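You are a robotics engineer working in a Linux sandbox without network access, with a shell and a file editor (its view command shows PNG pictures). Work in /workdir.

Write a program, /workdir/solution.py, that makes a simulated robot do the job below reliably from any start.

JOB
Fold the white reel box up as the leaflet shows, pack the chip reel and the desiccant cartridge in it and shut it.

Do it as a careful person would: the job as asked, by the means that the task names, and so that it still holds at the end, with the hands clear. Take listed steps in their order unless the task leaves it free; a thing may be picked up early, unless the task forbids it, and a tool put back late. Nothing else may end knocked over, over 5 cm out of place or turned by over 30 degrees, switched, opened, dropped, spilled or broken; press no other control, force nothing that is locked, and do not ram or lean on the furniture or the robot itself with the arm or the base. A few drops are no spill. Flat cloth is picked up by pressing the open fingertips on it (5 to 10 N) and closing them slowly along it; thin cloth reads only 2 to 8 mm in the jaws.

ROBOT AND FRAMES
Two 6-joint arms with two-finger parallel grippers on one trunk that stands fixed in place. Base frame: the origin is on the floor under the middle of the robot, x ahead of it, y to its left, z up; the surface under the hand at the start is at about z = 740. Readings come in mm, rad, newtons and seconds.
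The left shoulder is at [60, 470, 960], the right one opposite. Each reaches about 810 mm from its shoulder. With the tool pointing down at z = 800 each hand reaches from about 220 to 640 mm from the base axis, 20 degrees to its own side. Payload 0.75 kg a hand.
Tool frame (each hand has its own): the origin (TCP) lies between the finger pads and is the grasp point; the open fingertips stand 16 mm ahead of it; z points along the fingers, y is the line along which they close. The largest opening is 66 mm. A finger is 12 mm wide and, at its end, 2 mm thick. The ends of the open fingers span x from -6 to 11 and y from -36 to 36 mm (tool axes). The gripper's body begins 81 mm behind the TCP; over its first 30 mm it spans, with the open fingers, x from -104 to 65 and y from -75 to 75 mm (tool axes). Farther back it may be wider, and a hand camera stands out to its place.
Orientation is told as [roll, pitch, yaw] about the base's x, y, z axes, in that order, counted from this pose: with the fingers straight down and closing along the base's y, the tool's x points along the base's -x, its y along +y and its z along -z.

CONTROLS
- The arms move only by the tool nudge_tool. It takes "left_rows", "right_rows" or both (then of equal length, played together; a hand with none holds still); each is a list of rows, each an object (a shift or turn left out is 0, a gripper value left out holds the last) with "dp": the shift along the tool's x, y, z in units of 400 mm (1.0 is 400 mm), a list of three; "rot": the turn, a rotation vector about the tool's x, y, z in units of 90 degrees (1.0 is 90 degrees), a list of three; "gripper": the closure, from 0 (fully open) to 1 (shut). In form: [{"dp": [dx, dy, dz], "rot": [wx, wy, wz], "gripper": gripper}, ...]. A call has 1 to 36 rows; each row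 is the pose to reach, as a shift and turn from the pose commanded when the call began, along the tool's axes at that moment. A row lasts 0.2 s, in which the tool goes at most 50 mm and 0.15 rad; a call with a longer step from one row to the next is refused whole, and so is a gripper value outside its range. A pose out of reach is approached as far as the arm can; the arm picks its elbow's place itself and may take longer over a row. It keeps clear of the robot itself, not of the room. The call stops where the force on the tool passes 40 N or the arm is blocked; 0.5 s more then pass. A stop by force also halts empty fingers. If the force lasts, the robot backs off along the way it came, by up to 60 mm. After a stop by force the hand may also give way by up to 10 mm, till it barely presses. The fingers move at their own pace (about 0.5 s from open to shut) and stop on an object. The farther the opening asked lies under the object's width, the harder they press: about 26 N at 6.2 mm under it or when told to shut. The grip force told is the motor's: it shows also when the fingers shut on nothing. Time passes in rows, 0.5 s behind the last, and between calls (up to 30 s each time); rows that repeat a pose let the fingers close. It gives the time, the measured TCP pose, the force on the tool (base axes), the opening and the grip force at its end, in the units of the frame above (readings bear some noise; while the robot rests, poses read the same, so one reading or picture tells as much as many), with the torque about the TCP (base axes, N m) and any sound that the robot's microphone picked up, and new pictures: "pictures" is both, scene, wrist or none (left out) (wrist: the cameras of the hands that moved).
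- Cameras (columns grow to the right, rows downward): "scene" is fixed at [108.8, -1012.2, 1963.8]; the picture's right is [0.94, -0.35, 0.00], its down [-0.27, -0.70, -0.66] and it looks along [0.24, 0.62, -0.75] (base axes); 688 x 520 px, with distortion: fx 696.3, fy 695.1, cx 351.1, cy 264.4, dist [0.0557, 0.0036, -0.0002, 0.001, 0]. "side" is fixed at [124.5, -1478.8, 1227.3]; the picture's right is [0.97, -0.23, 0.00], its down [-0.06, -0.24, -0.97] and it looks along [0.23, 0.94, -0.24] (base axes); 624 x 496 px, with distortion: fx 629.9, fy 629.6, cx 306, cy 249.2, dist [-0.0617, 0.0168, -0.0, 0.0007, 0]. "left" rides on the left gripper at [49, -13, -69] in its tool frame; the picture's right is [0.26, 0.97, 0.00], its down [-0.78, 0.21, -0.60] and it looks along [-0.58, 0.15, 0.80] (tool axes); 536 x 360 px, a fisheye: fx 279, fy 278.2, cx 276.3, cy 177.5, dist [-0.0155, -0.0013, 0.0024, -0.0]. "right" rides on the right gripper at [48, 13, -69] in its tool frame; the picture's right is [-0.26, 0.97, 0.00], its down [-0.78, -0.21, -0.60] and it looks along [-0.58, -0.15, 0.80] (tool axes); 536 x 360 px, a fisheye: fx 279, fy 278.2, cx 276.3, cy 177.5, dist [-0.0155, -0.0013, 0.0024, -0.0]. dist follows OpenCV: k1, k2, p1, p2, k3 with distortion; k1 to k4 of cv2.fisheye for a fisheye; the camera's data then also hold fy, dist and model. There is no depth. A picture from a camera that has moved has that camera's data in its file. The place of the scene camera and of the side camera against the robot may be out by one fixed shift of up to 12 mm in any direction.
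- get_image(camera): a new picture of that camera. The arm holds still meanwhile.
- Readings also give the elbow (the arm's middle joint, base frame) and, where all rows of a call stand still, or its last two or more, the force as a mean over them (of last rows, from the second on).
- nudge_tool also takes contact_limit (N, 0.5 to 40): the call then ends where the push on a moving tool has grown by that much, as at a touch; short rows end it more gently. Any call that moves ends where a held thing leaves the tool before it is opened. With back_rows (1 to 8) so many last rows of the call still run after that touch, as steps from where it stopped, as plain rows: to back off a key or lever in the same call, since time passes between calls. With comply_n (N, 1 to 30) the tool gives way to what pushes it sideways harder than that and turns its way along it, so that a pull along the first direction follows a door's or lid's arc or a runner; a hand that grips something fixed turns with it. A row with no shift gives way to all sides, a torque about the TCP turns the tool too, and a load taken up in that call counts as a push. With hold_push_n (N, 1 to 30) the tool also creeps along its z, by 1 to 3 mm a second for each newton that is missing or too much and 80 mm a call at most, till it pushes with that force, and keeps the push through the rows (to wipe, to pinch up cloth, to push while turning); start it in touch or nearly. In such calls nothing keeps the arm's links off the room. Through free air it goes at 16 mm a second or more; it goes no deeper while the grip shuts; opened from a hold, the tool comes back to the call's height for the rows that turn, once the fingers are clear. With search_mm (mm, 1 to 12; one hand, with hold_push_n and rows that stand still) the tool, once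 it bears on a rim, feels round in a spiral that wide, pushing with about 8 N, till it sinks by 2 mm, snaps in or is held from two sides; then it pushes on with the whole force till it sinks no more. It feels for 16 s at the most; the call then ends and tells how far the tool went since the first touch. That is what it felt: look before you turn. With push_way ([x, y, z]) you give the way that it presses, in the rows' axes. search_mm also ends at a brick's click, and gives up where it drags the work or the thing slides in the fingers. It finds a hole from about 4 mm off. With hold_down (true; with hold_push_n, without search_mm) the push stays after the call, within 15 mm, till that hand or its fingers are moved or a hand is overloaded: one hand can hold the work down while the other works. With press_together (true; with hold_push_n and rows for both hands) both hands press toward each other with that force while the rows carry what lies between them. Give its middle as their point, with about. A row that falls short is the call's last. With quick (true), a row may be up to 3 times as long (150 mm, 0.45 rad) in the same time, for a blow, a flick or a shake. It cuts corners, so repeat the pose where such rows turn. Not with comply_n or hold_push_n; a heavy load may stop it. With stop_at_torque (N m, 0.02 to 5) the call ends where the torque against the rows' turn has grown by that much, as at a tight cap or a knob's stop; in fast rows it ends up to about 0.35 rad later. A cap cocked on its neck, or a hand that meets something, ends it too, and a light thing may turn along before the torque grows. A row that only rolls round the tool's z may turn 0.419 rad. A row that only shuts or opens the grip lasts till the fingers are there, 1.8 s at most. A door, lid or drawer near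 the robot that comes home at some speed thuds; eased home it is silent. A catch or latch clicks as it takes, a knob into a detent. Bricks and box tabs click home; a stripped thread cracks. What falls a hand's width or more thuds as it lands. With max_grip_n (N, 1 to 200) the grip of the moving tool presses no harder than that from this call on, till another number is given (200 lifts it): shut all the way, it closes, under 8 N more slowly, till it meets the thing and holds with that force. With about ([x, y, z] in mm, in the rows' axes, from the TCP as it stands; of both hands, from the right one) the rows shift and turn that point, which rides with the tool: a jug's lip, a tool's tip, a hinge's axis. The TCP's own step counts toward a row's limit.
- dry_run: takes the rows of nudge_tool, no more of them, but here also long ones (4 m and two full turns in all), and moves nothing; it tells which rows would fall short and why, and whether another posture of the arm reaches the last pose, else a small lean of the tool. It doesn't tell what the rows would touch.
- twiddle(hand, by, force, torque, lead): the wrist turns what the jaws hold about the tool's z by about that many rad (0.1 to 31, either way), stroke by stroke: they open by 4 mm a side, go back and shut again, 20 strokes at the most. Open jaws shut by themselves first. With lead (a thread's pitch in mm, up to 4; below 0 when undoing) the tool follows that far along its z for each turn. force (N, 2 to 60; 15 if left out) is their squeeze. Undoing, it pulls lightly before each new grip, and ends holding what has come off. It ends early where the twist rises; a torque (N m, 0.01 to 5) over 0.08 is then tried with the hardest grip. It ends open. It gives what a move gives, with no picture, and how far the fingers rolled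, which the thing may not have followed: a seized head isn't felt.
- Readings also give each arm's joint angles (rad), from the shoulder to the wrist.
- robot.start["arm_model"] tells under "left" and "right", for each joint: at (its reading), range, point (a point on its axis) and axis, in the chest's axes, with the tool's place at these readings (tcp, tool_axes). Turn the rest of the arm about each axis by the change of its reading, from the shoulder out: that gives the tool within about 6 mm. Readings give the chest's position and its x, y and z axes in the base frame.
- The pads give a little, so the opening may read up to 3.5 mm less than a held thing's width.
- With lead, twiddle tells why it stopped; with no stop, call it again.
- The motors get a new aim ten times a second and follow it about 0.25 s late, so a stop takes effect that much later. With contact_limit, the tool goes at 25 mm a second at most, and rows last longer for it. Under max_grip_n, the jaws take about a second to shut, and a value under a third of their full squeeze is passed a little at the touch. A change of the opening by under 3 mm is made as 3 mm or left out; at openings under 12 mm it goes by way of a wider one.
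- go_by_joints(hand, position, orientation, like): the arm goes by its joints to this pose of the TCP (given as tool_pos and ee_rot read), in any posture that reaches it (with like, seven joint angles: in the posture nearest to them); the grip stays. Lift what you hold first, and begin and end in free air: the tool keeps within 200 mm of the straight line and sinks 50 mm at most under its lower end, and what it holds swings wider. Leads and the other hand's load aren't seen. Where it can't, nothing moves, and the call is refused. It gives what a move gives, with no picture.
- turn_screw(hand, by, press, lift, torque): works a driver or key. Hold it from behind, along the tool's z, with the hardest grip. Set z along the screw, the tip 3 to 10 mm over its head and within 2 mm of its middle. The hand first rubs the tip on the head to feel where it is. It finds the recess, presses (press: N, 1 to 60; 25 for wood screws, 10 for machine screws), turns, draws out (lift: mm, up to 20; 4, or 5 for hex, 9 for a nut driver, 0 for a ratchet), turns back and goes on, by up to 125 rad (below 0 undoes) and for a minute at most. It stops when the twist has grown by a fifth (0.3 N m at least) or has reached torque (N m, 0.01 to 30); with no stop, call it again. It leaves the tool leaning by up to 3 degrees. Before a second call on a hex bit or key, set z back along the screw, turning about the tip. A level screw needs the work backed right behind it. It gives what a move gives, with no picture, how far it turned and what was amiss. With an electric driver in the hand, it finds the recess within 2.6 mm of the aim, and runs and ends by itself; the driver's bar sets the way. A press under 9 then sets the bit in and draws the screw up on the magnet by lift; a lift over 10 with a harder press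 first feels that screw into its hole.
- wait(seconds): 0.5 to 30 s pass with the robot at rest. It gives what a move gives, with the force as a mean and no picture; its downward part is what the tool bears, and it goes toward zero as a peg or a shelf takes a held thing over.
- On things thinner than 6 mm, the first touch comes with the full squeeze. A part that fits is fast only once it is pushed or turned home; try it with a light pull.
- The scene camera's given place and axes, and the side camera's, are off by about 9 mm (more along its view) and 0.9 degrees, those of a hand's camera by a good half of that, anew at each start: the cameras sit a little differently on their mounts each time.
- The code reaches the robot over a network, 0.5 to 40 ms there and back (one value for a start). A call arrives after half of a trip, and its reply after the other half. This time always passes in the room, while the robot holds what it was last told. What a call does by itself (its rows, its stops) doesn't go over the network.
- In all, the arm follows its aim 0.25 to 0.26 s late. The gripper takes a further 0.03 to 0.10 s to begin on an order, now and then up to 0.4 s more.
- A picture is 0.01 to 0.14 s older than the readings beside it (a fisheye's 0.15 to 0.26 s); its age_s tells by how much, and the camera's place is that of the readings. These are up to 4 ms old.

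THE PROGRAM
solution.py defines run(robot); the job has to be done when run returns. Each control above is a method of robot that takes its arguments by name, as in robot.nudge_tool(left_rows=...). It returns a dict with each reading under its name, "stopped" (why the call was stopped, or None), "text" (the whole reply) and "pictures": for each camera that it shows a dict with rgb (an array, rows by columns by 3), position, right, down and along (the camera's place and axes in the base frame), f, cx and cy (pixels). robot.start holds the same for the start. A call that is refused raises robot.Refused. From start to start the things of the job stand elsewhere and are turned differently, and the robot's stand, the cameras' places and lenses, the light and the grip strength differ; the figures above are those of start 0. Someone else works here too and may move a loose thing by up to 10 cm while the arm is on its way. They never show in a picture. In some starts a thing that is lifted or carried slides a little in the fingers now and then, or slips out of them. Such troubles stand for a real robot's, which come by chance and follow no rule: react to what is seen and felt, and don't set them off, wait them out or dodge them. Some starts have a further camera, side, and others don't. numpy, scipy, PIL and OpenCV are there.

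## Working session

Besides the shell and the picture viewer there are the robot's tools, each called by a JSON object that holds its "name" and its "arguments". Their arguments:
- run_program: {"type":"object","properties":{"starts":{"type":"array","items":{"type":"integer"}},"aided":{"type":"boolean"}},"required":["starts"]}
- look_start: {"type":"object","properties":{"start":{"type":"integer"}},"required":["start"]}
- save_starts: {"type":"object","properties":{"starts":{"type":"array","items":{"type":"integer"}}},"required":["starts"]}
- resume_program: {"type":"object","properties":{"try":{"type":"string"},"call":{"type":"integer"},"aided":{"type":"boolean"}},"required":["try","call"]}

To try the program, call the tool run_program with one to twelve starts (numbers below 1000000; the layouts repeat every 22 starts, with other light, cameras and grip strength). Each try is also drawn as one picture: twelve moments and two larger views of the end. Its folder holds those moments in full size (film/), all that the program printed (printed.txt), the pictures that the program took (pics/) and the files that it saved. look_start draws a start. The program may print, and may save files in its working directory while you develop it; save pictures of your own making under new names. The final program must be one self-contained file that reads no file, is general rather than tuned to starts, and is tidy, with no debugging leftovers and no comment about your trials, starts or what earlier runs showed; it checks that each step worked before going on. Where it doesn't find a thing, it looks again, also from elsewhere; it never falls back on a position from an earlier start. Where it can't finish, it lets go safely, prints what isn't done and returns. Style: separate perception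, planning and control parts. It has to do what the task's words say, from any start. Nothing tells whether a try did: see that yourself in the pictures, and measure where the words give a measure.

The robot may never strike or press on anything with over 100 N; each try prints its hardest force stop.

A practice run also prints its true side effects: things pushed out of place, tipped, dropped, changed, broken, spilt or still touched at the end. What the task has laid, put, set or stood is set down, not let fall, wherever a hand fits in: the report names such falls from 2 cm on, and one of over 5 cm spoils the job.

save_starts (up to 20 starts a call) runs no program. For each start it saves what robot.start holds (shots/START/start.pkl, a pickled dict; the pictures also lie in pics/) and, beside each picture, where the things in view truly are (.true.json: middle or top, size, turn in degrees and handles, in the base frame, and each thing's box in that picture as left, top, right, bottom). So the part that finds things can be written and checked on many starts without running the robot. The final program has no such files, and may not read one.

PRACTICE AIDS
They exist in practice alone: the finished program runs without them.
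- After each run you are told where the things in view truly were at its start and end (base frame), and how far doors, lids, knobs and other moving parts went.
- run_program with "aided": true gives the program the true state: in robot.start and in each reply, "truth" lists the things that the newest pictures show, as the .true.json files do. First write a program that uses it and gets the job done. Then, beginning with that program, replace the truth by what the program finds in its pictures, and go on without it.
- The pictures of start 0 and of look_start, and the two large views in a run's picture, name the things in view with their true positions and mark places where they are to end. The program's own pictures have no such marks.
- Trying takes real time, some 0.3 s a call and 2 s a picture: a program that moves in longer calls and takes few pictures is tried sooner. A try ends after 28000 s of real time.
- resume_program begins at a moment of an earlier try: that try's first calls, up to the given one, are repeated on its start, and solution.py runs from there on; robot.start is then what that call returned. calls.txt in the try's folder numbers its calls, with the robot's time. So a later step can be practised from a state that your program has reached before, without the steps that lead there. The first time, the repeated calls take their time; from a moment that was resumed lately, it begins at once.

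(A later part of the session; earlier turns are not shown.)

{"name": "run_program", "arguments": {"starts": [60,63,64,58,35,40,34,48], "aided": true}}

```text
start 60: the program ran to its end; ended at 1993 s after 805 calls; force stops 0; side effects: none; picture: runs/128_start60/film.png
truly, at the start (base frame, mm): white reel box middle [474.0, -109.0, 741.0], turned 36.0 degrees; chip reel middle [688.0, -412.0, 835.0], turned -32.0 degrees; white reel box inside top [473.0, -108.0, 743.0], turned 36.0 degrees; desiccant cartridge middle [380.0, 383.0, 748.0], turned -174.0 degrees; white reel box lid middle [317.0, 109.0, 741.0], turned to 0.0 degrees (shut 90.0, open 0.0); white reel box left lid wing middle [216.0, 41.0, 741.0], turned to 0.0 degrees (shut 90.0, open 0.0); white reel box back wall middle [394.0, 2.0, 741.0], turned to -0.0 degrees (shut 90.0, open 0.0); white reel box left back ear middle [287.0, -75.0, 741.0], turned to 0.0 degrees (shut 90.0, open 0.0); white reel box lid flap middle [242.0, 213.0, 741.0], turned to 0.0 degrees (shut 90.0, open 0.0); white reel box right lid wing middle [414.0, 184.0, 741.0], turned to 0.0 degrees (shut 90.0, open 0.0); white reel box right back ear middle [502.0, 79.0, 741.0], turned to 0.0 degrees (shut 90.0, open 0.0); white reel box left side middle [367.0, -186.0, 741.0], turned to 0.0 degrees (shut 90.0, open 0.0); white reel box right side middle [582.0, -32.0, 741.0], turned to 0.0 degrees (shut 90.0, open 0.0)
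truly, at the end (base frame, mm): white reel box middle [418.0, -12.0, 741.0], turned 2.0 degrees; chip reel middle [421.0, 1.0, 752.0], turned -11.0 degrees; white reel box inside top [418.0, -10.0, 743.0], turned 2.0 degrees; desiccant cartridge middle [418.0, -9.0, 770.0], turned -88.0 degrees; white reel box wall top middle [422.0, -121.0, 793.0], turned to 89.1 degrees (shut 90.0, open 0.0); white reel box front wall middle [422.0, -124.0, 767.0], turned to 89.4 degrees (shut 90.0, open 0.0); white reel box left front ear middle [345.0, -123.0, 767.0], turned to 89.6 degrees (shut 90.0, open 0.0); white reel box inner wall middle [421.0, -117.0, 768.0], turned to 90.1 degrees (shut 90.0, open 0.0); white reel box lid flap middle [421.0, -112.0, 765.0], turned to 85.7 degrees (shut 90.0, open 0.0); white reel box back wall middle [415.0, 101.0, 767.0], turned to 87.7 degrees (shut 90.0, open 0.0); white reel box right front ear middle [498.0, -118.0, 766.0], turned to 89.6 degrees (shut 90.0, open 0.0); white reel box left back ear middle [338.0, 94.0, 767.0], turned to 89.5 degrees (shut 90.0, open 0.0); white reel box right back ear middle [493.0, 99.0, 766.0], turned to 89.5 degrees (shut 90.0, open 0.0); reel holder middle [687.0, -411.0, 761.0], turned -122.0 degrees
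truly, parts that move: white reel box lid turns from 90 (shut) to 0 (open) degrees: 0 at the start, -2.1 to 94.1 on the way, 94.1 at the end; white reel box left lid wing turns from 90 (shut) to 0 (open) degrees: 0 at the start, 0 to 162.6 on the way, 97 at the end; white reel box back wall turns from 90 (shut) to 0 (open) degrees: -0 at the start, -3.6 to 90.5 on the way, 87.7 at the end; white reel box left back ear turns from 90 (shut) to 0 (open) degrees: 0 at the start, -68 to 145.1 on the way, 89.5 at the end; white reel box lid flap turns from 90 (shut) to 0 (open) degrees: 0 at the start, 0 to 128.1 on the way, 85.7 at the end; white reel box right lid wing turns from 90 (shut) to 0 (open) degrees: 0 at the start, 0 to 155.3 on the way, 92.6 at the end; white reel box right back ear turns from 90 (shut) to 0 (open) degrees: 0 at the start, -62.2 to 149.7 on the way, 89.5 at the end; white reel box left side turns from 90 (shut) to 0 (open) degrees: 0 at the start, 0 to 157.6 on the way, 90.6 at the end
step 8

start 63: the program ran to its end; ended at 1046 s after 460 calls; force stops 0; side effects: ship box flap is still touched; picture: runs/128_start63/film.png
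truly, at the start (base frame, mm): white reel box middle [406.0, -68.0, 741.0], turned 6.0 degrees; chip reel middle [650.0, -297.0, 835.0], turned -12.0 degrees; white reel box inside top [406.0, -67.0, 743.0], turned 6.0 degrees; desiccant cartridge middle [415.0, 452.0, 748.0], turned -67.0 degrees; white reel box back wall middle [392.0, 68.0, 741.0], turned to -0.0 degrees (shut 90.0, open 0.0); white reel box left back ear middle [260.0, 54.0, 741.0], turned to 0.0 degrees (shut 90.0, open 0.0); white reel box lid middle [377.0, 199.0, 741.0], turned to 0.0 degrees (shut 90.0, open 0.0); white reel box left lid wing middle [255.0, 190.0, 741.0], turned to 0.0 degrees (shut 90.0, open 0.0); white reel box right back ear middle [523.0, 82.0, 741.0], turned to 0.0 degrees (shut 90.0, open 0.0); white reel box right lid wing middle [499.0, 216.0, 741.0], turned to 0.0 degrees (shut 90.0, open 0.0); white reel box left side middle [275.0, -82.0, 741.0], turned to 0.0 degrees (shut 90.0, open 0.0); white reel box lid flap middle [364.0, 326.0, 741.0], turned to 0.0 degrees (shut 90.0, open 0.0); white reel box right side middle [538.0, -54.0, 741.0], turned to 0.0 degrees (shut 90.0, open 0.0); white reel box front wall middle [421.0, -205.0, 741.0], turned to -0.0 degrees (shut 90.0, open 0.0); white reel box left front ear middle [290.0, -219.0, 741.0], turned to 0.0 degrees (shut 90.0, open 0.0); white reel box wall top middle [424.0, -233.0, 741.0], turned to -0.0 degrees (shut 90.0, open 0.0)
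truly, at the end (base frame, mm): white reel box middle [365.0, -324.0, 779.0], turned 55.0 degrees; chip reel middle [650.0, -297.0, 835.0], turned -12.0 degrees; white reel box inside top [364.0, -323.0, 781.0], turned 55.0 degrees; desiccant cartridge middle [426.0, 559.0, 748.0], turned 0.0 degrees; white reel box right front ear middle [486.0, -325.0, 846.0], turned to 87.5 degrees (shut 90.0, open 0.0); white reel box left front ear middle [400.0, -452.0, 812.0], turned to 86.4 degrees (shut 90.0, open 0.0); white reel box wall top middle [491.0, -422.0, 825.0], turned to -0.7 degrees (shut 90.0, open 0.0); white reel box front wall middle [470.0, -405.0, 814.0], turned to 10.1 degrees (shut 90.0, open 0.0); white reel box inner wall middle [511.0, -438.0, 835.0], turned to -0.2 degrees (shut 90.0, open 0.0); white reel box right side middle [418.0, -237.0, 826.0], turned to 85.6 degrees (shut 90.0, open 0.0); white reel box left side middle [298.0, -411.0, 782.0], turned to 89.5 degrees (shut 90.0, open 0.0); white reel box right back ear middle [316.0, -195.0, 798.0], turned to 86.9 degrees (shut 90.0, open 0.0); white reel box left back ear middle [229.0, -322.0, 764.0], turned to 85.8 degrees (shut 90.0, open 0.0); white reel box back wall middle [259.0, -242.0, 748.0], turned to -3.1 degrees (shut 90.0, open 0.0); reel holder middle [648.0, -296.0, 761.0], turned -102.0 degrees
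truly, parts that move: white reel box back wall turns from 90 (shut) to 0 (open) degrees: -0 at the start, -4.6 to 9.9 on the way, -3.1 at the end; white reel box left back ear turns from 90 (shut) to 0 (open) degrees: 0 at the start, -64.1 to 147.2 on the way, 85.8 at the end; white reel box lid turns from 90 (shut) to 0 (open) degrees: 0 at the start, -5.4 to 2.8 on the way, -3.1 at the end; white reel box left lid wing turns from 90 (shut) to 0 (open) degrees: 0 at the start, 0 to 2.2 on the way, 1.3 at the end; white reel box right back ear turns from 90 (shut) to 0 (open) degrees: 0 at the start, -68.7 to 148.7 on the way, 86.9 at the end; white reel box right lid wing turns from 90 (shut) to 0 (open) degrees: 0 at the start, 0 to 1.4 on the way, 1.4 at the end; white reel box left side turns from 90 (shut) to 0 (open) degrees: 0 at the start, 0 to 156.3 on the way, 89.5 at the end; white reel box lid flap turns from 90 (shut) to 0 (open) degrees: 0 at the start, 0 to 0.2 on the way, 0.2 at the end
folding side+: no clear way for the right hand
step 3
find_box:2207 < look_at:2250 < inspect:2257 < <lambda>:2805 < achieve:2619 < fold_front:2674 < trial:2867 <run_path>.Failure: the box was not found

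start 64: the program ran to its end; ended at 1809 s after 724 calls; force stops 1, the hardest at 40 N; side effects: none; picture: runs/128_start64/film.png
truly, at the start (base frame, mm): white reel box middle [391.0, -140.0, 741.0], turned 5.0 degrees; chip reel middle [471.0, -445.0, 835.0], turned 2.0 degrees; white reel box inside top [391.0, -138.0, 743.0], turned 5.0 degrees; desiccant cartridge middle [455.0, 370.0, 748.0], turned -123.0 degrees; white reel box lid middle [366.0, 128.0, 741.0], turned to 0.0 degrees (shut 90.0, open 0.0); white reel box back wall middle [378.0, -3.0, 741.0], turned to -0.0 degrees (shut 90.0, open 0.0); white reel box left lid wing middle [244.0, 120.0, 741.0], turned to 0.0 degrees (shut 90.0, open 0.0); white reel box left back ear middle [247.0, -16.0, 741.0], turned to 0.0 degrees (shut 90.0, open 0.0); white reel box right lid wing middle [487.0, 144.0, 741.0], turned to 0.0 degrees (shut 90.0, open 0.0); white reel box right back ear middle [510.0, 9.0, 741.0], turned to 0.0 degrees (shut 90.0, open 0.0); white reel box lid flap middle [354.0, 255.0, 741.0], turned to 0.0 degrees (shut 90.0, open 0.0); white reel box left side middle [260.0, -152.0, 741.0], turned to 0.0 degrees (shut 90.0, open 0.0); white reel box inner wall middle [410.0, -333.0, 741.0], turned to 0.0 degrees (shut 90.0, open 0.0); white reel box wall top middle [407.0, -305.0, 741.0], turned to -0.0 degrees (shut 90.0, open 0.0); white reel box front wall middle [404.0, -276.0, 741.0], turned to -0.0 degrees (shut 90.0, open 0.0); reel holder middle [470.0, -445.0, 761.0], turned -88.0 degrees
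truly, at the end (base frame, mm): white reel box middle [408.0, -13.0, 741.0], turned 1.0 degrees; chip reel middle [412.0, -14.0, 752.0], turned -45.0 degrees; white reel box inside top [408.0, -11.0, 743.0], turned 1.0 degrees; desiccant cartridge middle [408.0, -11.0, 770.0], turned -89.0 degrees; reel holder middle [470.0, -445.0, 761.0], turned -88.0 degrees; white reel box wall top middle [410.0, -121.0, 793.0], turned to 84.9 degrees (shut 90.0, open 0.0); white reel box front wall middle [410.0, -124.0, 767.0], turned to 89.5 degrees (shut 90.0, open 0.0); white reel box inner wall middle [409.0, -117.0, 768.0], turned to 94.3 degrees (shut 90.0, open 0.0); white reel box left front ear middle [332.0, -122.0, 767.0], turned to 89.6 degrees (shut 90.0, open 0.0); white reel box lid flap middle [409.0, -113.0, 765.0], turned to 85.7 degrees (shut 90.0, open 0.0); white reel box back wall middle [406.0, 100.0, 767.0], turned to 87.7 degrees (shut 90.0, open 0.0); white reel box right front ear middle [486.0, -120.0, 767.0], turned to 89.6 degrees (shut 90.0, open 0.0); white reel box left back ear middle [328.0, 95.0, 767.0], turned to 89.5 degrees (shut 90.0, open 0.0); white reel box right back ear middle [484.0, 97.0, 767.0], turned to 89.5 degrees (shut 90.0, open 0.0)
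truly, parts that move: white reel box lid turns from 90 (shut) to 0 (open) degrees: 0 at the start, -5.8 to 94.1 on the way, 94.1 at the end; white reel box back wall turns from 90 (shut) to 0 (open) degrees: -0 at the start, -3.6 to 90.5 on the way, 87.7 at the end; white reel box left lid wing turns from 90 (shut) to 0 (open) degrees: 0 at the start, 0 to 158.5 on the way, 94.6 at the end; white reel box left back ear turns from 90 (shut) to 0 (open) degrees: 0 at the start, -64.9 to 143.9 on the way, 89.5 at the end; white reel box right lid wing turns from 90 (shut) to 0 (open) degrees: 0 at the start, 0 to 160.7 on the way, 95.7 at the end; white reel box right back ear turns from 90 (shut) to 0 (open) degrees: 0 at the start, -69.5 to 146.7 on the way, 89.5 at the end; white reel box lid flap turns from 90 (shut) to 0 (open) degrees: 0 at the start, -0.1 to 127.1 on the way, 85.7 at the end; white reel box left side turns from 90 (shut) to 0 (open) degrees: 0 at the start, 0 to 156.6 on the way, 90.1 at the end
folding side+: stopped in row 4 (left hand): the force on the tool passed its limit at 40 N (the readings are from after the stop); the commanded pose is now the measured one
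step 8

start 58: the program ran to its end; ended at 1958 s after 797 calls; force stops 4, the hardest at 77 N; side effects: none; picture: runs/128_start58/film.png
truly, at the start (base frame, mm): white reel box middle [421.0, -126.0, 741.0], turned 24.0 degrees; chip reel middle [582.0, -443.0, 835.0], turned 31.0 degrees; white reel box inside top [420.0, -125.0, 743.0], turned 24.0 degrees; desiccant cartridge middle [267.0, 421.0, 748.0], turned 91.0 degrees; white reel box lid middle [312.0, 120.0, 741.0], turned to 0.0 degrees (shut 90.0, open 0.0); white reel box left lid wing middle [199.0, 74.0, 741.0], turned to 0.0 degrees (shut 90.0, open 0.0); white reel box back wall middle [366.0, -1.0, 741.0], turned to -0.0 degrees (shut 90.0, open 0.0); white reel box left back ear middle [245.0, -54.0, 741.0], turned to 0.0 degrees (shut 90.0, open 0.0); white reel box lid flap middle [261.0, 237.0, 741.0], turned to 0.0 degrees (shut 90.0, open 0.0); white reel box right lid wing middle [423.0, 173.0, 741.0], turned to 0.0 degrees (shut 90.0, open 0.0); white reel box right back ear middle [487.0, 52.0, 741.0], turned to 0.0 degrees (shut 90.0, open 0.0); white reel box left side middle [300.0, -180.0, 741.0], turned to 0.0 degrees (shut 90.0, open 0.0); white reel box right side middle [542.0, -73.0, 741.0], turned to 0.0 degrees (shut 90.0, open 0.0)
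truly, at the end (base frame, mm): white reel box middle [409.0, -9.0, 741.0], turned 0.0 degrees; chip reel middle [405.0, -4.0, 752.0], turned -44.0 degrees; white reel box inside top [409.0, -7.0, 743.0], turned 0.0 degrees; desiccant cartridge middle [269.0, 407.0, 748.0], turned 90.0 degrees; white reel box lid flap middle [408.0, 297.0, 936.0], turned to 57.2 degrees (shut 90.0, open 0.0); white reel box lid middle [408.0, 223.0, 843.0], turned to 7.9 degrees (shut 90.0, open 0.0); white reel box left lid wing middle [308.0, 211.0, 860.0], turned to 94.5 degrees (shut 90.0, open 0.0); white reel box right lid wing middle [509.0, 212.0, 860.0], turned to 93.1 degrees (shut 90.0, open 0.0); reel holder middle [581.0, -444.0, 761.0], turned -59.0 degrees; white reel box wall top middle [409.0, -118.0, 793.0], turned to 87.5 degrees (shut 90.0, open 0.0); white reel box front wall middle [409.0, -121.0, 767.0], turned to 89.5 degrees (shut 90.0, open 0.0); white reel box inner wall middle [409.0, -114.0, 768.0], turned to 91.7 degrees (shut 90.0, open 0.0); white reel box left front ear middle [332.0, -118.0, 767.0], turned to 89.6 degrees (shut 90.0, open 0.0); white reel box back wall middle [408.0, 124.0, 756.0], turned to 34.9 degrees (shut 90.0, open 0.0); white reel box right front ear middle [485.0, -117.0, 766.0], turned to 89.6 degrees (shut 90.0, open 0.0); white reel box left back ear middle [331.0, 101.0, 767.0], turned to 86.4 degrees (shut 90.0, open 0.0)
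truly, parts that move: white reel box lid turns from 90 (shut) to 0 (open) degrees: 0 at the start, -2.2 to 23.4 on the way, 7.9 at the end; white reel box left lid wing turns from 90 (shut) to 0 (open) degrees: 0 at the start, 0 to 157.7 on the way, 94.5 at the end; white reel box back wall turns from 90 (shut) to 0 (open) degrees: -0 at the start, -3.7 to 90.5 on the way, 34.9 at the end; white reel box left back ear turns from 90 (shut) to 0 (open) degrees: 0 at the start, -53.6 to 144.8 on the way, 86.4 at the end; white reel box lid flap turns from 90 (shut) to 0 (open) degrees: 0 at the start, 0 to 125.9 on the way, 57.2 at the end; white reel box right lid wing turns from 90 (shut) to 0 (open) degrees: 0 at the start, 0 to 155.6 on the way, 93.1 at the end; white reel box right back ear turns from 90 (shut) to 0 (open) degrees: 0 at the start, -66.9 to 150.3 on the way, 89.2 at the end; white reel box left side turns from 90 (shut) to 0 (open) degrees: 0 at the start, 0 to 153.1 on the way, 90.4 at the end
putting the cartridge aside: stopped in row 6 (left hand): the force on the tool passed its limit at 77 N (the readings are from after the stop); the commanded pose is now the measured one
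packing the cartridge: stopped in row 6 (left hand): the force on the tool passed its limit at 56 N (the readings are from after the stop); the commanded pose is now the measured one
packing the cartridge: stopped in row 6 (left hand): the force on the tool passed its limit at 49 N (the readings are from after the stop); the commanded pose is now the measured one
packing the cartridge: stopped in row 6 (left hand): the force on the tool passed its limit at 56 N (the readings are from after the stop); the commanded pose is now the measured one
step 7
pack:2698 < <lambda>:2715 < trial:2867 <run_path>.Failure: the cartridge does not lie in the box

start 35: the program ran to its end; ended at 1097 s after 434 calls; force stops 0; side effects: none; picture: runs/128_start35/film.png
truly, at the start (base frame, mm): white reel box middle [427.0, 291.0, 741.0], turned 146.0 degrees; chip reel middle [529.0, -282.0, 835.0], turned -10.0 degrees; white reel box inside top [426.0, 289.0, 743.0], turned 146.0 degrees; desiccant cartridge middle [466.0, 600.0, 748.0], turned -151.0 degrees; white reel box lid middle [278.0, 66.0, 741.0], turned to 0.0 degrees (shut 90.0, open 0.0); white reel box lid flap middle [208.0, -40.0, 741.0], turned to 0.0 degrees (shut 90.0, open 0.0); white reel box left lid wing middle [378.0, -4.0, 741.0], turned to 0.0 degrees (shut 90.0, open 0.0); white reel box right lid wing middle [174.0, 131.0, 741.0], turned to 0.0 degrees (shut 90.0, open 0.0); white reel box back wall middle [351.0, 176.0, 741.0], turned to -0.0 degrees (shut 90.0, open 0.0); white reel box right side middle [317.0, 364.0, 741.0], turned to 0.0 degrees (shut 90.0, open 0.0); white reel box left back ear middle [461.0, 104.0, 741.0], turned to 0.0 degrees (shut 90.0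, open 0.0); white reel box right back ear middle [241.0, 250.0, 741.0], turned to 0.0 degrees (shut 90.0, open 0.0); white reel box right front ear middle [393.0, 478.0, 741.0], turned to 0.0 degrees (shut 90.0, open 0.0); white reel box front wall middle [503.0, 405.0, 741.0], turned to -0.0 degrees (shut 90.0, open 0.0); white reel box wall top middle [519.0, 429.0, 741.0], turned to -0.0 degrees (shut 90.0, open 0.0); white reel box inner wall middle [534.0, 453.0, 741.0], turned to 0.0 degrees (shut 90.0, open 0.0)
truly, at the end (base frame, mm): white reel box middle [402.0, 32.0, 742.0], turned 158.0 degrees; chip reel middle [529.0, -282.0, 835.0], turned -10.0 degrees; white reel box inside top [402.0, 30.0, 743.0], turned 158.0 degrees; desiccant cartridge middle [466.0, 600.0, 748.0], turned -151.0 degrees; white reel box left lid wing middle [415.0, -267.0, 742.0], turned to 1.2 degrees (shut 90.0, open 0.0); white reel box lid flap middle [255.0, -337.0, 742.0], turned to 0.1 degrees (shut 90.0, open 0.0); reel holder middle [527.0, -282.0, 761.0], turned -99.0 degrees; white reel box right front ear middle [371.0, 165.0, 769.0], turned to 83.4 degrees (shut 90.0, open 0.0); white reel box lid middle [302.0, -218.0, 741.0], turned to 0.0 degrees (shut 90.0, open 0.0); white reel box inner wall middle [475.0, 212.0, 742.0], turned to 0.0 degrees (shut 90.0, open 0.0); white reel box wall top middle [464.0, 186.0, 742.0], turned to -0.1 degrees (shut 90.0, open 0.0); white reel box front wall middle [453.0, 159.0, 742.0], turned to 0.0 degrees (shut 90.0, open 0.0); white reel box left back ear middle [437.0, -99.0, 770.0], turned to 88.4 degrees (shut 90.0, open 0.0); white reel box left front ear middle [518.0, 104.0, 770.0], turned to 86.4 degrees (shut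 90.0, open 0.0); white reel box right lid wing middle [187.0, -176.0, 742.0], turned to 1.2 degrees (shut 90.0, open 0.0); white reel box back wall middle [351.0, -96.0, 741.0], turned to -0.0 degrees (shut 90.0, open 0.0)
truly, parts that move: white reel box lid turns from 90 (shut) to 0 (open) degrees: 0 at the start, -0.1 to 3.6 on the way, 0 at the end; white reel box lid flap turns from 90 (shut) to 0 (open) degrees: 0 at the start, 0 to 0.1 on the way, 0.1 at the end; white reel box left lid wing turns from 90 (shut) to 0 (open) degrees: 0 at the start, 0 to 3 on the way, 1.2 at the end; white reel box right lid wing turns from 90 (shut) to 0 (open) degrees: 0 at the start, 0 to 2.5 on the way, 1.2 at the end; white reel box back wall turns from 90 (shut) to 0 (open) degrees: -0 at the start, -0.2 to 9.8 on the way, -0 at the end; white reel box right side turns from 90 (shut) to 0 (open) degrees: 0 at the start, 0 to 158.1 on the way, 87 at the end; white reel box left back ear turns from 90 (shut) to 0 (open) degrees: 0 at the start, -67.9 to 149.3 on the way, 88.4 at the end; white reel box right back ear turns from 90 (shut) to 0 (open) degrees: 0 at the start, -69.8 to 153.3 on the way, 90.9 at the end
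rolling the front wall in: the hands cannot reach the box
rolling the front wall in: the hands cannot reach the box
rolling the front wall in: the hands cannot reach the box
rolling the front wall in: the hands cannot reach the box
rolling the front wall in: the hands cannot reach the box
rolling the front wall in: the hands cannot reach the box
rolling the front wall in: the hands cannot reach the box
rolling the front wall in: the hands cannot reach the box
step 3
achieve:2621 < fold_front:2674 < trial:2867 <run_path>.Failure: rolling the front wall in did not work

start 40: the program ran to its end; ended at 2075 s after 864 calls; force stops 0; side effects: none; picture: runs/128_start40/film.png
truly, at the start (base frame, mm): white reel box middle [375.0, -74.0, 741.0], turned 16.0 degrees; chip reel middle [496.0, -401.0, 835.0], turned -27.0 degrees; white reel box inside top [375.0, -72.0, 743.0], turned 16.0 degrees; desiccant cartridge middle [462.0, 386.0, 748.0], turned -176.0 degrees; white reel box back wall middle [338.0, 58.0, 741.0], turned to -0.0 degrees (shut 90.0, open 0.0); white reel box lid middle [301.0, 185.0, 741.0], turned to 0.0 degrees (shut 90.0, open 0.0); white reel box right back ear middle [465.0, 94.0, 741.0], turned to 0.0 degrees (shut 90.0, open 0.0); white reel box right lid wing middle [418.0, 222.0, 741.0], turned to 0.0 degrees (shut 90.0, open 0.0); white reel box front wall middle [413.0, -206.0, 741.0], turned to -0.0 degrees (shut 90.0, open 0.0); white reel box wall top middle [421.0, -233.0, 741.0], turned to -0.0 degrees (shut 90.0, open 0.0); white reel box left back ear middle [211.0, 22.0, 741.0], turned to 0.0 degrees (shut 90.0, open 0.0); white reel box left lid wing middle [183.0, 155.0, 741.0], turned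 to 0.0 degrees (shut 90.0, open 0.0); white reel box inner wall middle [429.0, -261.0, 741.0], turned to 0.0 degrees (shut 90.0, open 0.0); white reel box left front ear middle [286.0, -242.0, 741.0], turned to 0.0 degrees (shut 90.0, open 0.0); white reel box left side middle [248.0, -110.0, 741.0], turned to 0.0 degrees (shut 90.0, open 0.0); white reel box lid flap middle [266.0, 308.0, 741.0], turned to 0.0 degrees (shut 90.0, open 0.0)
truly, at the end (base frame, mm): white reel box middle [417.0, -13.0, 741.0], turned 1.0 degrees; chip reel middle [420.0, -13.0, 752.0], turned -42.0 degrees; white reel box inside top [417.0, -11.0, 743.0], turned 1.0 degrees; desiccant cartridge middle [415.0, -12.0, 770.0], turned -89.0 degrees; reel holder middle [494.0, -400.0, 761.0], turned -117.0 degrees; white reel box wall top middle [420.0, -121.0, 793.0], turned to 88.3 degrees (shut 90.0, open 0.0); white reel box front wall middle [420.0, -125.0, 767.0], turned to 89.4 degrees (shut 90.0, open 0.0); white reel box left front ear middle [343.0, -123.0, 767.0], turned to 89.6 degrees (shut 90.0, open 0.0); white reel box inner wall middle [420.0, -118.0, 768.0], turned to 90.9 degrees (shut 90.0, open 0.0); white reel box lid flap middle [419.0, -113.0, 765.0], turned to 85.7 degrees (shut 90.0, open 0.0); white reel box back wall middle [414.0, 100.0, 767.0], turned to 87.7 degrees (shut 90.0, open 0.0); white reel box right front ear middle [496.0, -120.0, 766.0], turned to 89.6 degrees (shut 90.0, open 0.0); white reel box left back ear middle [337.0, 94.0, 767.0], turned to 89.5 degrees (shut 90.0, open 0.0); white reel box right back ear middle [492.0, 97.0, 766.0], turned to 89.5 degrees (shut 90.0, open 0.0)
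truly, parts that move: white reel box back wall turns from 90 (shut) to 0 (open) degrees: -0 at the start, -3.9 to 90.5 on the way, 87.7 at the end; white reel box lid turns from 90 (shut) to 0 (open) degrees: 0 at the start, -2.4 to 94.1 on the way, 94.1 at the end; white reel box right back ear turns from 90 (shut) to 0 (open) degrees: 0 at the start, -68.3 to 149 on the way, 89.5 at the end; white reel box right lid wing turns from 90 (shut) to 0 (open) degrees: 0 at the start, -0.1 to 160.8 on the way, 95.6 at the end; white reel box front wall turns from 90 (shut) to 0 (open) degrees: -0 at the start, -0.1 to 90.5 on the way, 89.4 at the end; white reel box wall top turns from 90 (shut) to 0 (open) degrees: -0 at the start, -1 to 97.9 on the way, 88.3 at the end; white reel box left back ear turns from 90 (shut) to 0 (open) degrees: 0 at the start, -45 to 146.1 on the way, 89.5 at the end; white reel box left lid wing turns from 90 (shut) to 0 (open) degrees: 0 at the start, 0 to 154.9 on the way, 92.1 at the end
folding side+: the wall is not between the fingers
step 8

start 34: the program ran to its end; ended at 1118 s after 496 calls; force stops 1, the hardest at 40 N; side effects: none; picture: runs/128_start34/film.png
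truly, at the start (base frame, mm): white reel box middle [364.0, 3.0, 741.0], turned 21.0 degrees; chip reel middle [539.0, -321.0, 835.0], turned 21.0 degrees; white reel box inside top [364.0, 5.0, 743.0], turned 21.0 degrees; desiccant cartridge middle [492.0, 321.0, 748.0], turned -155.0 degrees; white reel box right back ear middle [439.0, 178.0, 741.0], turned to 0.0 degrees (shut 90.0, open 0.0); white reel box right lid wing middle [382.0, 301.0, 741.0], turned to 0.0 degrees (shut 90.0, open 0.0); white reel box back wall middle [316.0, 131.0, 741.0], turned to -0.0 degrees (shut 90.0, open 0.0); white reel box lid middle [269.0, 255.0, 741.0], turned to 0.0 degrees (shut 90.0, open 0.0); white reel box right side middle [488.0, 50.0, 741.0], turned to 0.0 degrees (shut 90.0, open 0.0); white reel box lid flap middle [224.0, 374.0, 741.0], turned to 0.0 degrees (shut 90.0, open 0.0); white reel box left back ear middle [193.0, 84.0, 741.0], turned to 0.0 degrees (shut 90.0, open 0.0); white reel box left lid wing middle [153.0, 215.0, 741.0], turned to 0.0 degrees (shut 90.0, open 0.0); white reel box left side middle [241.0, -44.0, 741.0], turned to 0.0 degrees (shut 90.0, open 0.0); box leaflet middle [742.0, 50.0, 873.0], turned -78.0 degrees; white reel box right front ear middle [537.0, -79.0, 741.0], turned to -0.0 degrees (shut 90.0, open 0.0); white reel box front wall middle [413.0, -125.0, 741.0], turned to -0.0 degrees (shut 90.0, open 0.0)
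truly, at the end (base frame, mm): white reel box middle [402.0, -208.0, 848.0], turned 9.0 degrees; chip reel middle [540.0, -324.0, 835.0], turned -55.0 degrees; white reel box inside top [401.0, -206.0, 848.0], turned 9.0 degrees; desiccant cartridge middle [495.0, 562.0, 748.0], turned -180.0 degrees; white reel box inner wall middle [414.0, -384.0, 927.0], turned to -0.0 degrees (shut 90.0, open 0.0); white reel box wall top middle [413.0, -360.0, 912.0], turned to -0.2 degrees (shut 90.0, open 0.0); white reel box front wall middle [412.0, -335.0, 897.0], turned to 13.1 degrees (shut 90.0, open 0.0); white reel box right front ear middle [481.0, -291.0, 924.0], turned to 87.8 degrees (shut 90.0, open 0.0); white reel box left front ear middle [330.0, -316.0, 892.0], turned to 86.5 degrees (shut 90.0, open 0.0); white reel box left side middle [293.0, -217.0, 851.0], turned to 90.0 degrees (shut 90.0, open 0.0); white reel box right side middle [501.0, -184.0, 892.0], turned to 85.5 degrees (shut 90.0, open 0.0); reel holder middle [538.0, -321.0, 761.0], turned -69.0 degrees; white reel box lid flap middle [359.0, 176.0, 761.0], turned to 1.0 degrees (shut 90.0, open 0.0); white reel box right back ear middle [464.0, -84.0, 853.0], turned to 86.1 degrees (shut 90.0, open 0.0); white reel box left back ear middle [311.0, -109.0, 821.0], turned to 86.9 degrees (shut 90.0, open 0.0); white reel box back wall middle [390.0, -78.0, 806.0], turned to 4.7 degrees (shut 90.0, open 0.0)
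truly, parts that move: white reel box right back ear turns from 90 (shut) to 0 (open) degrees: 0 at the start, -64.5 to 147.9 on the way, 86.1 at the end; white reel box right lid wing turns from 90 (shut) to 0 (open) degrees: 0 at the start, 0 to 3 on the way, 1.2 at the end; white reel box back wall turns from 90 (shut) to 0 (open) degrees: -0 at the start, -3.7 to 9.7 on the way, 4.7 at the end; white reel box lid turns from 90 (shut) to 0 (open) degrees: 0 at the start, 0 to 4.6 on the way, 4.6 at the end; white reel box right side turns from 90 (shut) to 0 (open) degrees: 0 at the start, 0 to 157.6 on the way, 85.5 at the end; white reel box lid flap turns from 90 (shut) to 0 (open) degrees: 0 at the start, 0 to 1 on the way, 1 at the end; white reel box left back ear turns from 90 (shut) to 0 (open) degrees: 0 at the start, -72.6 to 148 on the way, 86.9 at the end; white reel box left lid wing turns from 90 (shut) to 0 (open) degrees: 0 at the start, 0 to 1.5 on the way, 1.5 at the end
step 3
find_box:2207 < look_at:2250 < inspect:2257 < <lambda>:2805 < achieve:2619 < fold_front:2674 < trial:2867 <run_path>.Failure: the box was not found

start 48: the program ran to its end; ended at 1633 s after 667 calls; force stops 0; side effects: none; picture: runs/128_start48/film.png
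truly, at the start (base frame, mm): white reel box middle [366.0, -94.0, 741.0], turned -5.0 degrees; chip reel middle [580.0, -347.0, 835.0], turned 1.0 degrees; white reel box inside top [367.0, -92.0, 743.0], turned -5.0 degrees; desiccant cartridge middle [557.0, 426.0, 748.0], turned -124.0 degrees; white reel box back wall middle [378.0, 43.0, 741.0], turned to -0.0 degrees (shut 90.0, open 0.0); white reel box lid middle [390.0, 174.0, 741.0], turned to 0.0 degrees (shut 90.0, open 0.0); white reel box left back ear middle [247.0, 54.0, 741.0], turned to 0.0 degrees (shut 90.0, open 0.0); white reel box left lid wing middle [268.0, 188.0, 741.0], turned to 0.0 degrees (shut 90.0, open 0.0); white reel box right back ear middle [510.0, 31.0, 741.0], turned to 0.0 degrees (shut 90.0, open 0.0); white reel box right lid wing middle [512.0, 167.0, 741.0], turned to 0.0 degrees (shut 90.0, open 0.0); white reel box left side middle [235.0, -83.0, 741.0], turned to 0.0 degrees (shut 90.0, open 0.0); white reel box lid flap middle [401.0, 301.0, 741.0], turned to 0.0 degrees (shut 90.0, open 0.0); white reel box right side middle [498.0, -105.0, 741.0], turned to 0.0 degrees (shut 90.0, open 0.0); box leaflet middle [707.0, 17.0, 873.0], turned -90.0 degrees; white reel box front wall middle [355.0, -231.0, 741.0], turned to -0.0 degrees (shut 90.0, open 0.0); white reel box left front ear middle [223.0, -220.0, 741.0], turned to -0.0 degrees (shut 90.0, open 0.0)
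truly, at the end (base frame, mm): white reel box middle [412.0, -32.0, 741.0], turned 1.0 degrees; chip reel middle [411.0, -25.0, 752.0], turned -42.0 degrees; white reel box inside top [412.0, -30.0, 743.0], turned 1.0 degrees; desiccant cartridge middle [410.0, -31.0, 770.0], turned 121.0 degrees; white reel box wall top middle [415.0, -140.0, 793.0], turned to 85.3 degrees (shut 90.0, open 0.0); reel holder middle [579.0, -347.0, 761.0], turned -89.0 degrees; white reel box front wall middle [415.0, -144.0, 767.0], turned to 89.5 degrees (shut 90.0, open 0.0); white reel box inner wall middle [415.0, -137.0, 768.0], turned to 93.9 degrees (shut 90.0, open 0.0); white reel box left front ear middle [338.0, -142.0, 767.0], turned to 89.6 degrees (shut 90.0, open 0.0); white reel box lid flap middle [415.0, -132.0, 765.0], turned to 85.7 degrees (shut 90.0, open 0.0); white reel box right front ear middle [492.0, -138.0, 767.0], turned to 89.6 degrees (shut 90.0, open 0.0); white reel box back wall middle [409.0, 81.0, 767.0], turned to 87.6 degrees (shut 90.0, open 0.0); white reel box left back ear middle [332.0, 75.0, 767.0], turned to 89.5 degrees (shut 90.0, open 0.0); white reel box right back ear middle [487.0, 79.0, 767.0], turned to 89.5 degrees (shut 90.0, open 0.0); white reel box lid middle [412.0, -25.0, 789.0], turned to 94.1 degrees (shut 90.0, open 0.0)
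truly, parts that move: white reel box back wall turns from 90 (shut) to 0 (open) degrees: -0 at the start, -3.6 to 90.5 on the way, 87.6 at the end; white reel box lid turns from 90 (shut) to 0 (open) degrees: 0 at the start, -6.5 to 94.1 on the way, 94.1 at the end; white reel box left back ear turns from 90 (shut) to 0 (open) degrees: 0 at the start, -59.4 to 147.5 on the way, 89.5 at the end; white reel box left lid wing turns from 90 (shut) to 0 (open) degrees: 0 at the start, 0 to 159.6 on the way, 95 at the end; white reel box right back ear turns from 90 (shut) to 0 (open) degrees: 0 at the start, -67.7 to 148.6 on the way, 89.5 at the end; white reel box right lid wing turns from 90 (shut) to 0 (open) degrees: 0 at the start, 0 to 155.7 on the way, 92.6 at the end; white reel box left side turns from 90 (shut) to 0 (open) degrees: 0 at the start, 0 to 154.9 on the way, 91 at the end; white reel box lid flap turns from 90 (shut) to 0 (open) degrees: 0 at the start, 0 to 125 on the way, 85.7 at the end
step 8
```

```bash
cd /workdir; for s in 63 34; do tail -7 runs/128_start$s/log.txt | cut -c1-260; done; python3 dev/dragan.py '128_*' | cut -c1-170
```

```text
#326 t763 turn_ear front ear- 147 r60:0.86 r61:0.86 {0.91 r h135l20f1 E(-1,1,0.2)} <held thing>
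   => front ear-=85~1/87.1 E(-0,2,0.6)[410 -11 y-7 ] r62:0.95
   =>  E(-0,2,0.2)[409 14 y-12 ] l63:0.91 {1.00 l a0f1s0 E(-0,2,0.7)} l64:0.93
#360 t859 carry  to 410 15 -12
#360 t859 tilt front l65:0.95 l66:0.96 {1.00 l a20f-1s-15 E(-1,2,0.3)}
   => front=9~5/10.1 top=-1~2/-0.7 inner=-1~2/-0.2 E(43,340,-66.9)[365 -324 y55 TILT18 z779 ] r67:X l68:X
END #460 t1046 cpu64 side+=86~2/85.6 side-=91~4/89.5 back ear+=89~2/86.9 back ear-=89~2/85.8 front ear+=89~2/87.5 front ear-=87~2/86.4 front=9~5/10.1 top=-1~2/-0.7 inner=-1~2/-0.2 back=-1~1/-3.1 lid=1~1/-3.1? wing+=2~1/1.4? wing-=2~1/1.3? flap=-0~1/0.2?
#368 t841 turn_ear front ear- 147 r63:0.85 r64:0.87 {0.91 r h90l10f1 E(4,0,0.3)}
   => front ear-=83~1/84.7 E(3,0,0.1)[426 39 y9 ] r65:0.90
#388 t902 turn_ear front ear- 151 r66:0.86 r67:0.86 {1.00 r h45l10f1 E(3,1,0.1)}
   => front ear-=88~1/87.2 E(3,1,0.1)[426 39 y9 ] r68:0.88
#408 t956 tilt front l69:0.83 l70:0.84 {1.00 l a20f-1s0 E(3,2,-0.3)}
   => front=9~5/13.1 top=-1~2/-0.2 inner=-1~2/-0.0 E(27,249,-0.3)[402 -208 y9 TILT22 z848 ] OFF front 9/13 r71:X l72:X
END #496 t1118 cpu71 side+=85~2/85.5 side-=87~4/90.0 back ear+=88~3/86.1 back ear-=89~3/86.9 front ear+=87~2/87.8 front ear-=88~2/86.5 front=9~5/13.1 top=-1~2/-0.2 inner=-1~2/-0.0 back=-1~1/4.7 lid=1~1/4.6? wing+=1~1/1.2? wing-=2~1/1.5? flap=1~1/1.0
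34 88 to 395 51 29 [364 3 21] [394 45 28]
 r [-118 -186] two ax [-25 -11] slip [14 15] lag [-5 -1] z [1 1 0.7 0.6 0.5] F [14 10 8 10 4]
34 104 to 424 -41 21 [394 45 28] [422 -44 22]
 l [56 434] two ax [-9 26] slip [11 -13] lag [-3 7] z [0 -0 2.1 2.5 1.7] F [22 10 2 3 4]
34 128 to 379 38 5 [422 -44 22] [383 41 4]
 r [-114 -187] two ax [-26 -9] slip [-9 13] lag [-1 -0] z [0.7 1.3 1 0.8 1.1] F [12 2 4 13 5]
34 144 to 413 67 9 [383 41 4] [408 62 9]
 r [-115 -183] two ax [-26 -9] slip [13 13] lag [-1 -4] z [0.9 2.2 0.7 0.7 0.7] F [14 6 13 6 2]
34 160 to 427 37 9 [408 62 9] [408 62 9]
 l [-118 381] two ax [-24 14] slip [0 0] lag [1 -1] z [0.4] F [14]
34 173 to 428 37 9 [408 62 9] [427 29 9]
 l [-117 379] two ax [-24 14] slip [2 -12] lag [-6 5] z [0.1 0.1 0.1 0.1 -0 ] F [15 21 7 8 -5]
35 59 to 355 194 169 [427 291 146] [353 190 168]
 l [114 -186] two ax [27 2] slip [5 14] lag [6 2] z [0.6 0.8 0.7 0.6 0.6] F [11 4 6 4 7]
35 75 to 362 258 174 [353 190 168] [353 258 173]
 r [-67 430] two ax [16 22] slip [-7 -11] lag [6 -3] z [1.1 1 0.9 0.9 0.9] F [15 6 11 8 6]
35 91 to 385 173 175 [353 258 173] [375 177 175]
 l [114 -185] two ax [27 -3] slip [-13 14] lag [4 -3] z [0.8 1.4 0.8 0.7 0.7] F [19 2 3 3 4]
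35 107 to 407 224 189 [375 177 175] [407 222 -172]
 r [104 384] two ax [25 12] slip [-11 -6] lag [6 2] z [0.7 0.7 0.5 0.8 0.7] F [16 6 8 8 0]
35 123 to 427 217 186 [407 222 -172] [421 220 -175]
 l [115 -186] two ax [24 -14] slip [-13 16] lag [4 -2] z [0.6 1.7 0.5 0.3 1.2] F [12 4 7 16 4]
40 89 to 377 19 16 [375 -74 16] [385 7 15]
 r [-124 -182] two ax [-15 -23] slip [10 20] lag [-5 -2] z [0.7 0.9 0.7 0.8 0.8] F [18 4 7 6 3]
40 105 to 381 -81 7 [385 7 15] [389 -86 8]
 l [47 439] two ax [-15 23] slip [8 -13] lag [-2 6] z [0.5 1.2 1.9 2 1.1] F [16 3 2 4 3]
40 121 to 397 -20 8 [389 -86 8] [403 -25 6]
 r [-124 -181] two ax [-12 -25] slip [12 17] lag [-3 -9] z [0.6 0.8 0.8 0.9 1 ] F [17 18 16 8 -5]
40 137 to 394 -26 8 [403 -25 6] [403 -25 6]
 l [102 391] two ax [10 26] slip [-14 -7] lag [-12 -13] z [0.3 0.6 0.3 0.6 0.4] F [12 0 3 5 7]
40 153 to 393 -26 8 [403 -25 6] [402 -26 7]
 l [101 391] two ax [10 26] slip [-9 -9] lag [-11 -12] z [0.5 0.6 0.7 0.8 0.5] F [12 0 3 6 10]
40 169 to 390 -89 1 [402 -26 7] [395 -99 2]
 l [46 438] two ax [-17 22] slip [9 -15] lag [-5 3] z [0.6 0.7 0.5 0.7 0.8] F [12 14 15 8 -3]
40 214 to 363 -39 0 [393 -103 -1] [371 -46 1]
 r [112 -179] two ax [13 -24] slip [-10 15] lag [-10 14] z [0.2 0.2 0.5 0.1 0.4] F [11 10 11 12 2]
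40 230 to 392 -33 8 [371 -46 1] [399 -38 8]
 r [-127 -179] two ax [-26 -8] slip [16 7] lag [2 -2] z [0.4 0.6 0.5 0.3 0.4] F [13 4 17 12 11]
40 246 to 374 -40 25 [399 -38 8] [380 -43 16]
 l [154 329] two ax [-24 -14] slip [-60 18] lag [-3 0] z [0.2 2.4 3.2 3.1 3 ] F [12 5 6 5 9]
40 262 to 368 -41 21 [380 -43 16] [372 -48 20]
 l [154 332] two ax [-26 -9] slip [-12 3] lag [-6 -0] z [0.6 1.5 2 2.3 2.3] F [10 3 4 6 6]
40 278 to 374 -32 22 [372 -48 20] [380 -42 22]
 r [-123 -178] two ax [-26 -10] slip [12 14] lag [-1 -3] z [0.5 1.1 0.4 0.5 0.5] F [11 2 7 7 7]
48 87 to 386 -53 -5 [366 -94 -5] [384 -58 -6]
 r [-117 -187] two ax [-25 -12] slip [7 17] lag [-4 -3] z [0.7 0.9 0.8 0.7 0.7] F [21 13 3 12 8]
48 103 to 405 -59 -1 [384 -58 -6] [406 -56 -1]
 r [-121 -185] two ax [-25 -11] slip [12 -1] lag [-1 -2] z [0.5 0.8 0.6 0.6 0.6] F [17 17 2 6 10]
48 119 to 410 -64 -4 [406 -56 -1] [412 -64 -4]
 l [-113 386] two ax [-24 13] slip [11 -8] lag [-3 2] z [0.6 1.3 0.6 0.3 1.2] F [13 5 4 13 5]
58 87 to 427 -172 20 [421 -126 24] [432 -173 20]
 l [53 435] two ax [-13 24] slip [4 -13] lag [-3 1] z [0 1.7 0.1 0.5 0.4] F [12 4 16 9 3]
58 103 to 373 -61 -2 [432 -173 20] [385 -59 -3]
 r [-122 -185] two ax [-27 -3] slip [-13 13] lag [4 -2] z [0.4 0.5 0.6 0.9 0.8] F [12 5 7 6 10]
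58 119 to 433 -57 11 [385 -59 -3] [439 -50 9]
 r [-125 -188] two ax [-27 -7] slip [16 -4] lag [-5 2] z [0.6 1.2 0.8 0.6 0.4] F [17 3 3 3 3]
58 157 to 431 -71 7 [437 -50 9] [436 -71 8]
 l [53 433] two ax [-16 23] slip [7 -14] lag [-5 -3] z [0.7 0.5 0.6 0.7 0.7] F [12 11 5 9 8]
58 173 to 411 -8 -5 [436 -71 8] [425 -7 -4]
 r [-124 -184] two ax [-12 -25] slip [-10 11] lag [-3 -1] z [0.5 0.6 0.6 0.4 0.1] F [13 6 8 11 8]
58 189 to 419 -12 -3 [425 -7 -4] [425 -7 -4]
 l [111 384] two ax [10 -2] slip [-16 -9] lag [-3 -11] z [0.6 0.5 0.5 0.5 0.6] F [12 0 1 4 3]
58 205 to 413 -6 -6 [425 -7 -4] [421 -7 -4]
 r [114 -185] two ax [9 6] slip [-16 2] lag [-15 9] z [-0.5 -0.1 -0.2 -0.3 -0.3] F [10 0 3 5 5]
60 88 to 481 -153 35 [474 -109 36] [485 -159 35]
 l [119 379] two ax [6 27] slip [-4 -10] lag [2 8] z [0.5 0.7 0.6 0.5 0.7] F [12 4 11 6 -4]
60 104 to 416 -90 18 [485 -159 35] [465 -136 30]
 r [-121 -185] two ax [-6 27] slip [-50 107] lag [-1 2] z [0.6 3.6 3.9 1.1 1.2] F [11 6 5 3 4]
60 128 to 414 -81 18 [465 -136 30] [427 -79 19]
 r [-118 -179] two ax [-17 -22] slip [-15 13] lag [-6 2] z [0.6 1 0.9 1 1 ] F [9 9 10 11 6]
60 144 to 433 -196 9 [427 -79 19] [439 -202 10]
 l [48 442] two ax [-6 27] slip [12 -16] lag [-4 1] z [0.7 1.4 0.7 0.5 0.8] F [14 5 10 5 4]
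60 160 to 458 -81 9 [439 -202 10] [464 -93 7]
 r [-125 -180] two ax [-20 -18] slip [14 15] lag [-5 -3] z [1.2 1.3 1.1 0.8 0.8] F [19 3 8 8 3]
60 176 to 436 31 -4 [464 -93 7] [452 27 -3]
 r [-66 -235] two ax [-4 -27] slip [-14 14] lag [-4 0] z [0.7 0.7 0.7 0.6 0.4] F [14 9 8 6 5]
60 192 to 467 -36 -22 [452 27 -3] [480 -37 -21]
 l [-122 388] two ax [-27 4] slip [12 -11] lag [-2 -6] z [0.6 1.1 0.5 0.6 0.4] F [13 4 7 4 9]
60 208 to 483 -16 -18 [480 -37 -21] [487 -20 -19]
 r [56 -238] two ax [-18 -21] slip [4 15] lag [-7 1] z [0.2 0.3 0.4 0.3 0.3] F [10 9 6 9 9]
63 88 to 414 -37 6 [406 -68 6] [412 -42 5]
 r [-118 -184] two ax [-11 -25] slip [12 18] lag [-3 -8] z [0.7 0.9 1 0.6 0.6] F [18 8 9 5 -4]
63 104 to 405 -10 3 [412 -42 5] [409 -9 3]
 r [-58 -237] two ax [-0 -28] slip [-7 13] lag [-2 -3] z [0.8 0.7 0.8 0.9 0.9] F [11 14 8 5 -1]
63 120 to 430 -53 -11 [409 -9 3] [436 -54 -10]
 l [-116 389] two ax [-25 12] slip [14 -11] lag [-7 1] z [1.3 2.8 2.8 1.2 1.2] F [17 3 3 3 3]
63 136  to 431 -48 -11 !! !!no clear way for the right hand
64 88 to 378 -18 -6 [391 -140 5] [383 -17 -4]
 r [-53 -238] two ax [-17 -22] slip [-19 15] lag [-5 -1] z [1.7 1.4 1.4 0.9 1.2] F [15 15 9 11 0]
64 104 to 402 -40 -30 [383 -17 -4] [414 -51 -28]
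 l [-107 391] two ax [-27 6] slip [13 8] lag [-4 -4] z [0.9 0.6 0.5 0.3 0.5] F [10 11 11 10 -2]
64 120  to 409 -78 -25 l2 !!stopped in row 4 (left hand): the forc
```

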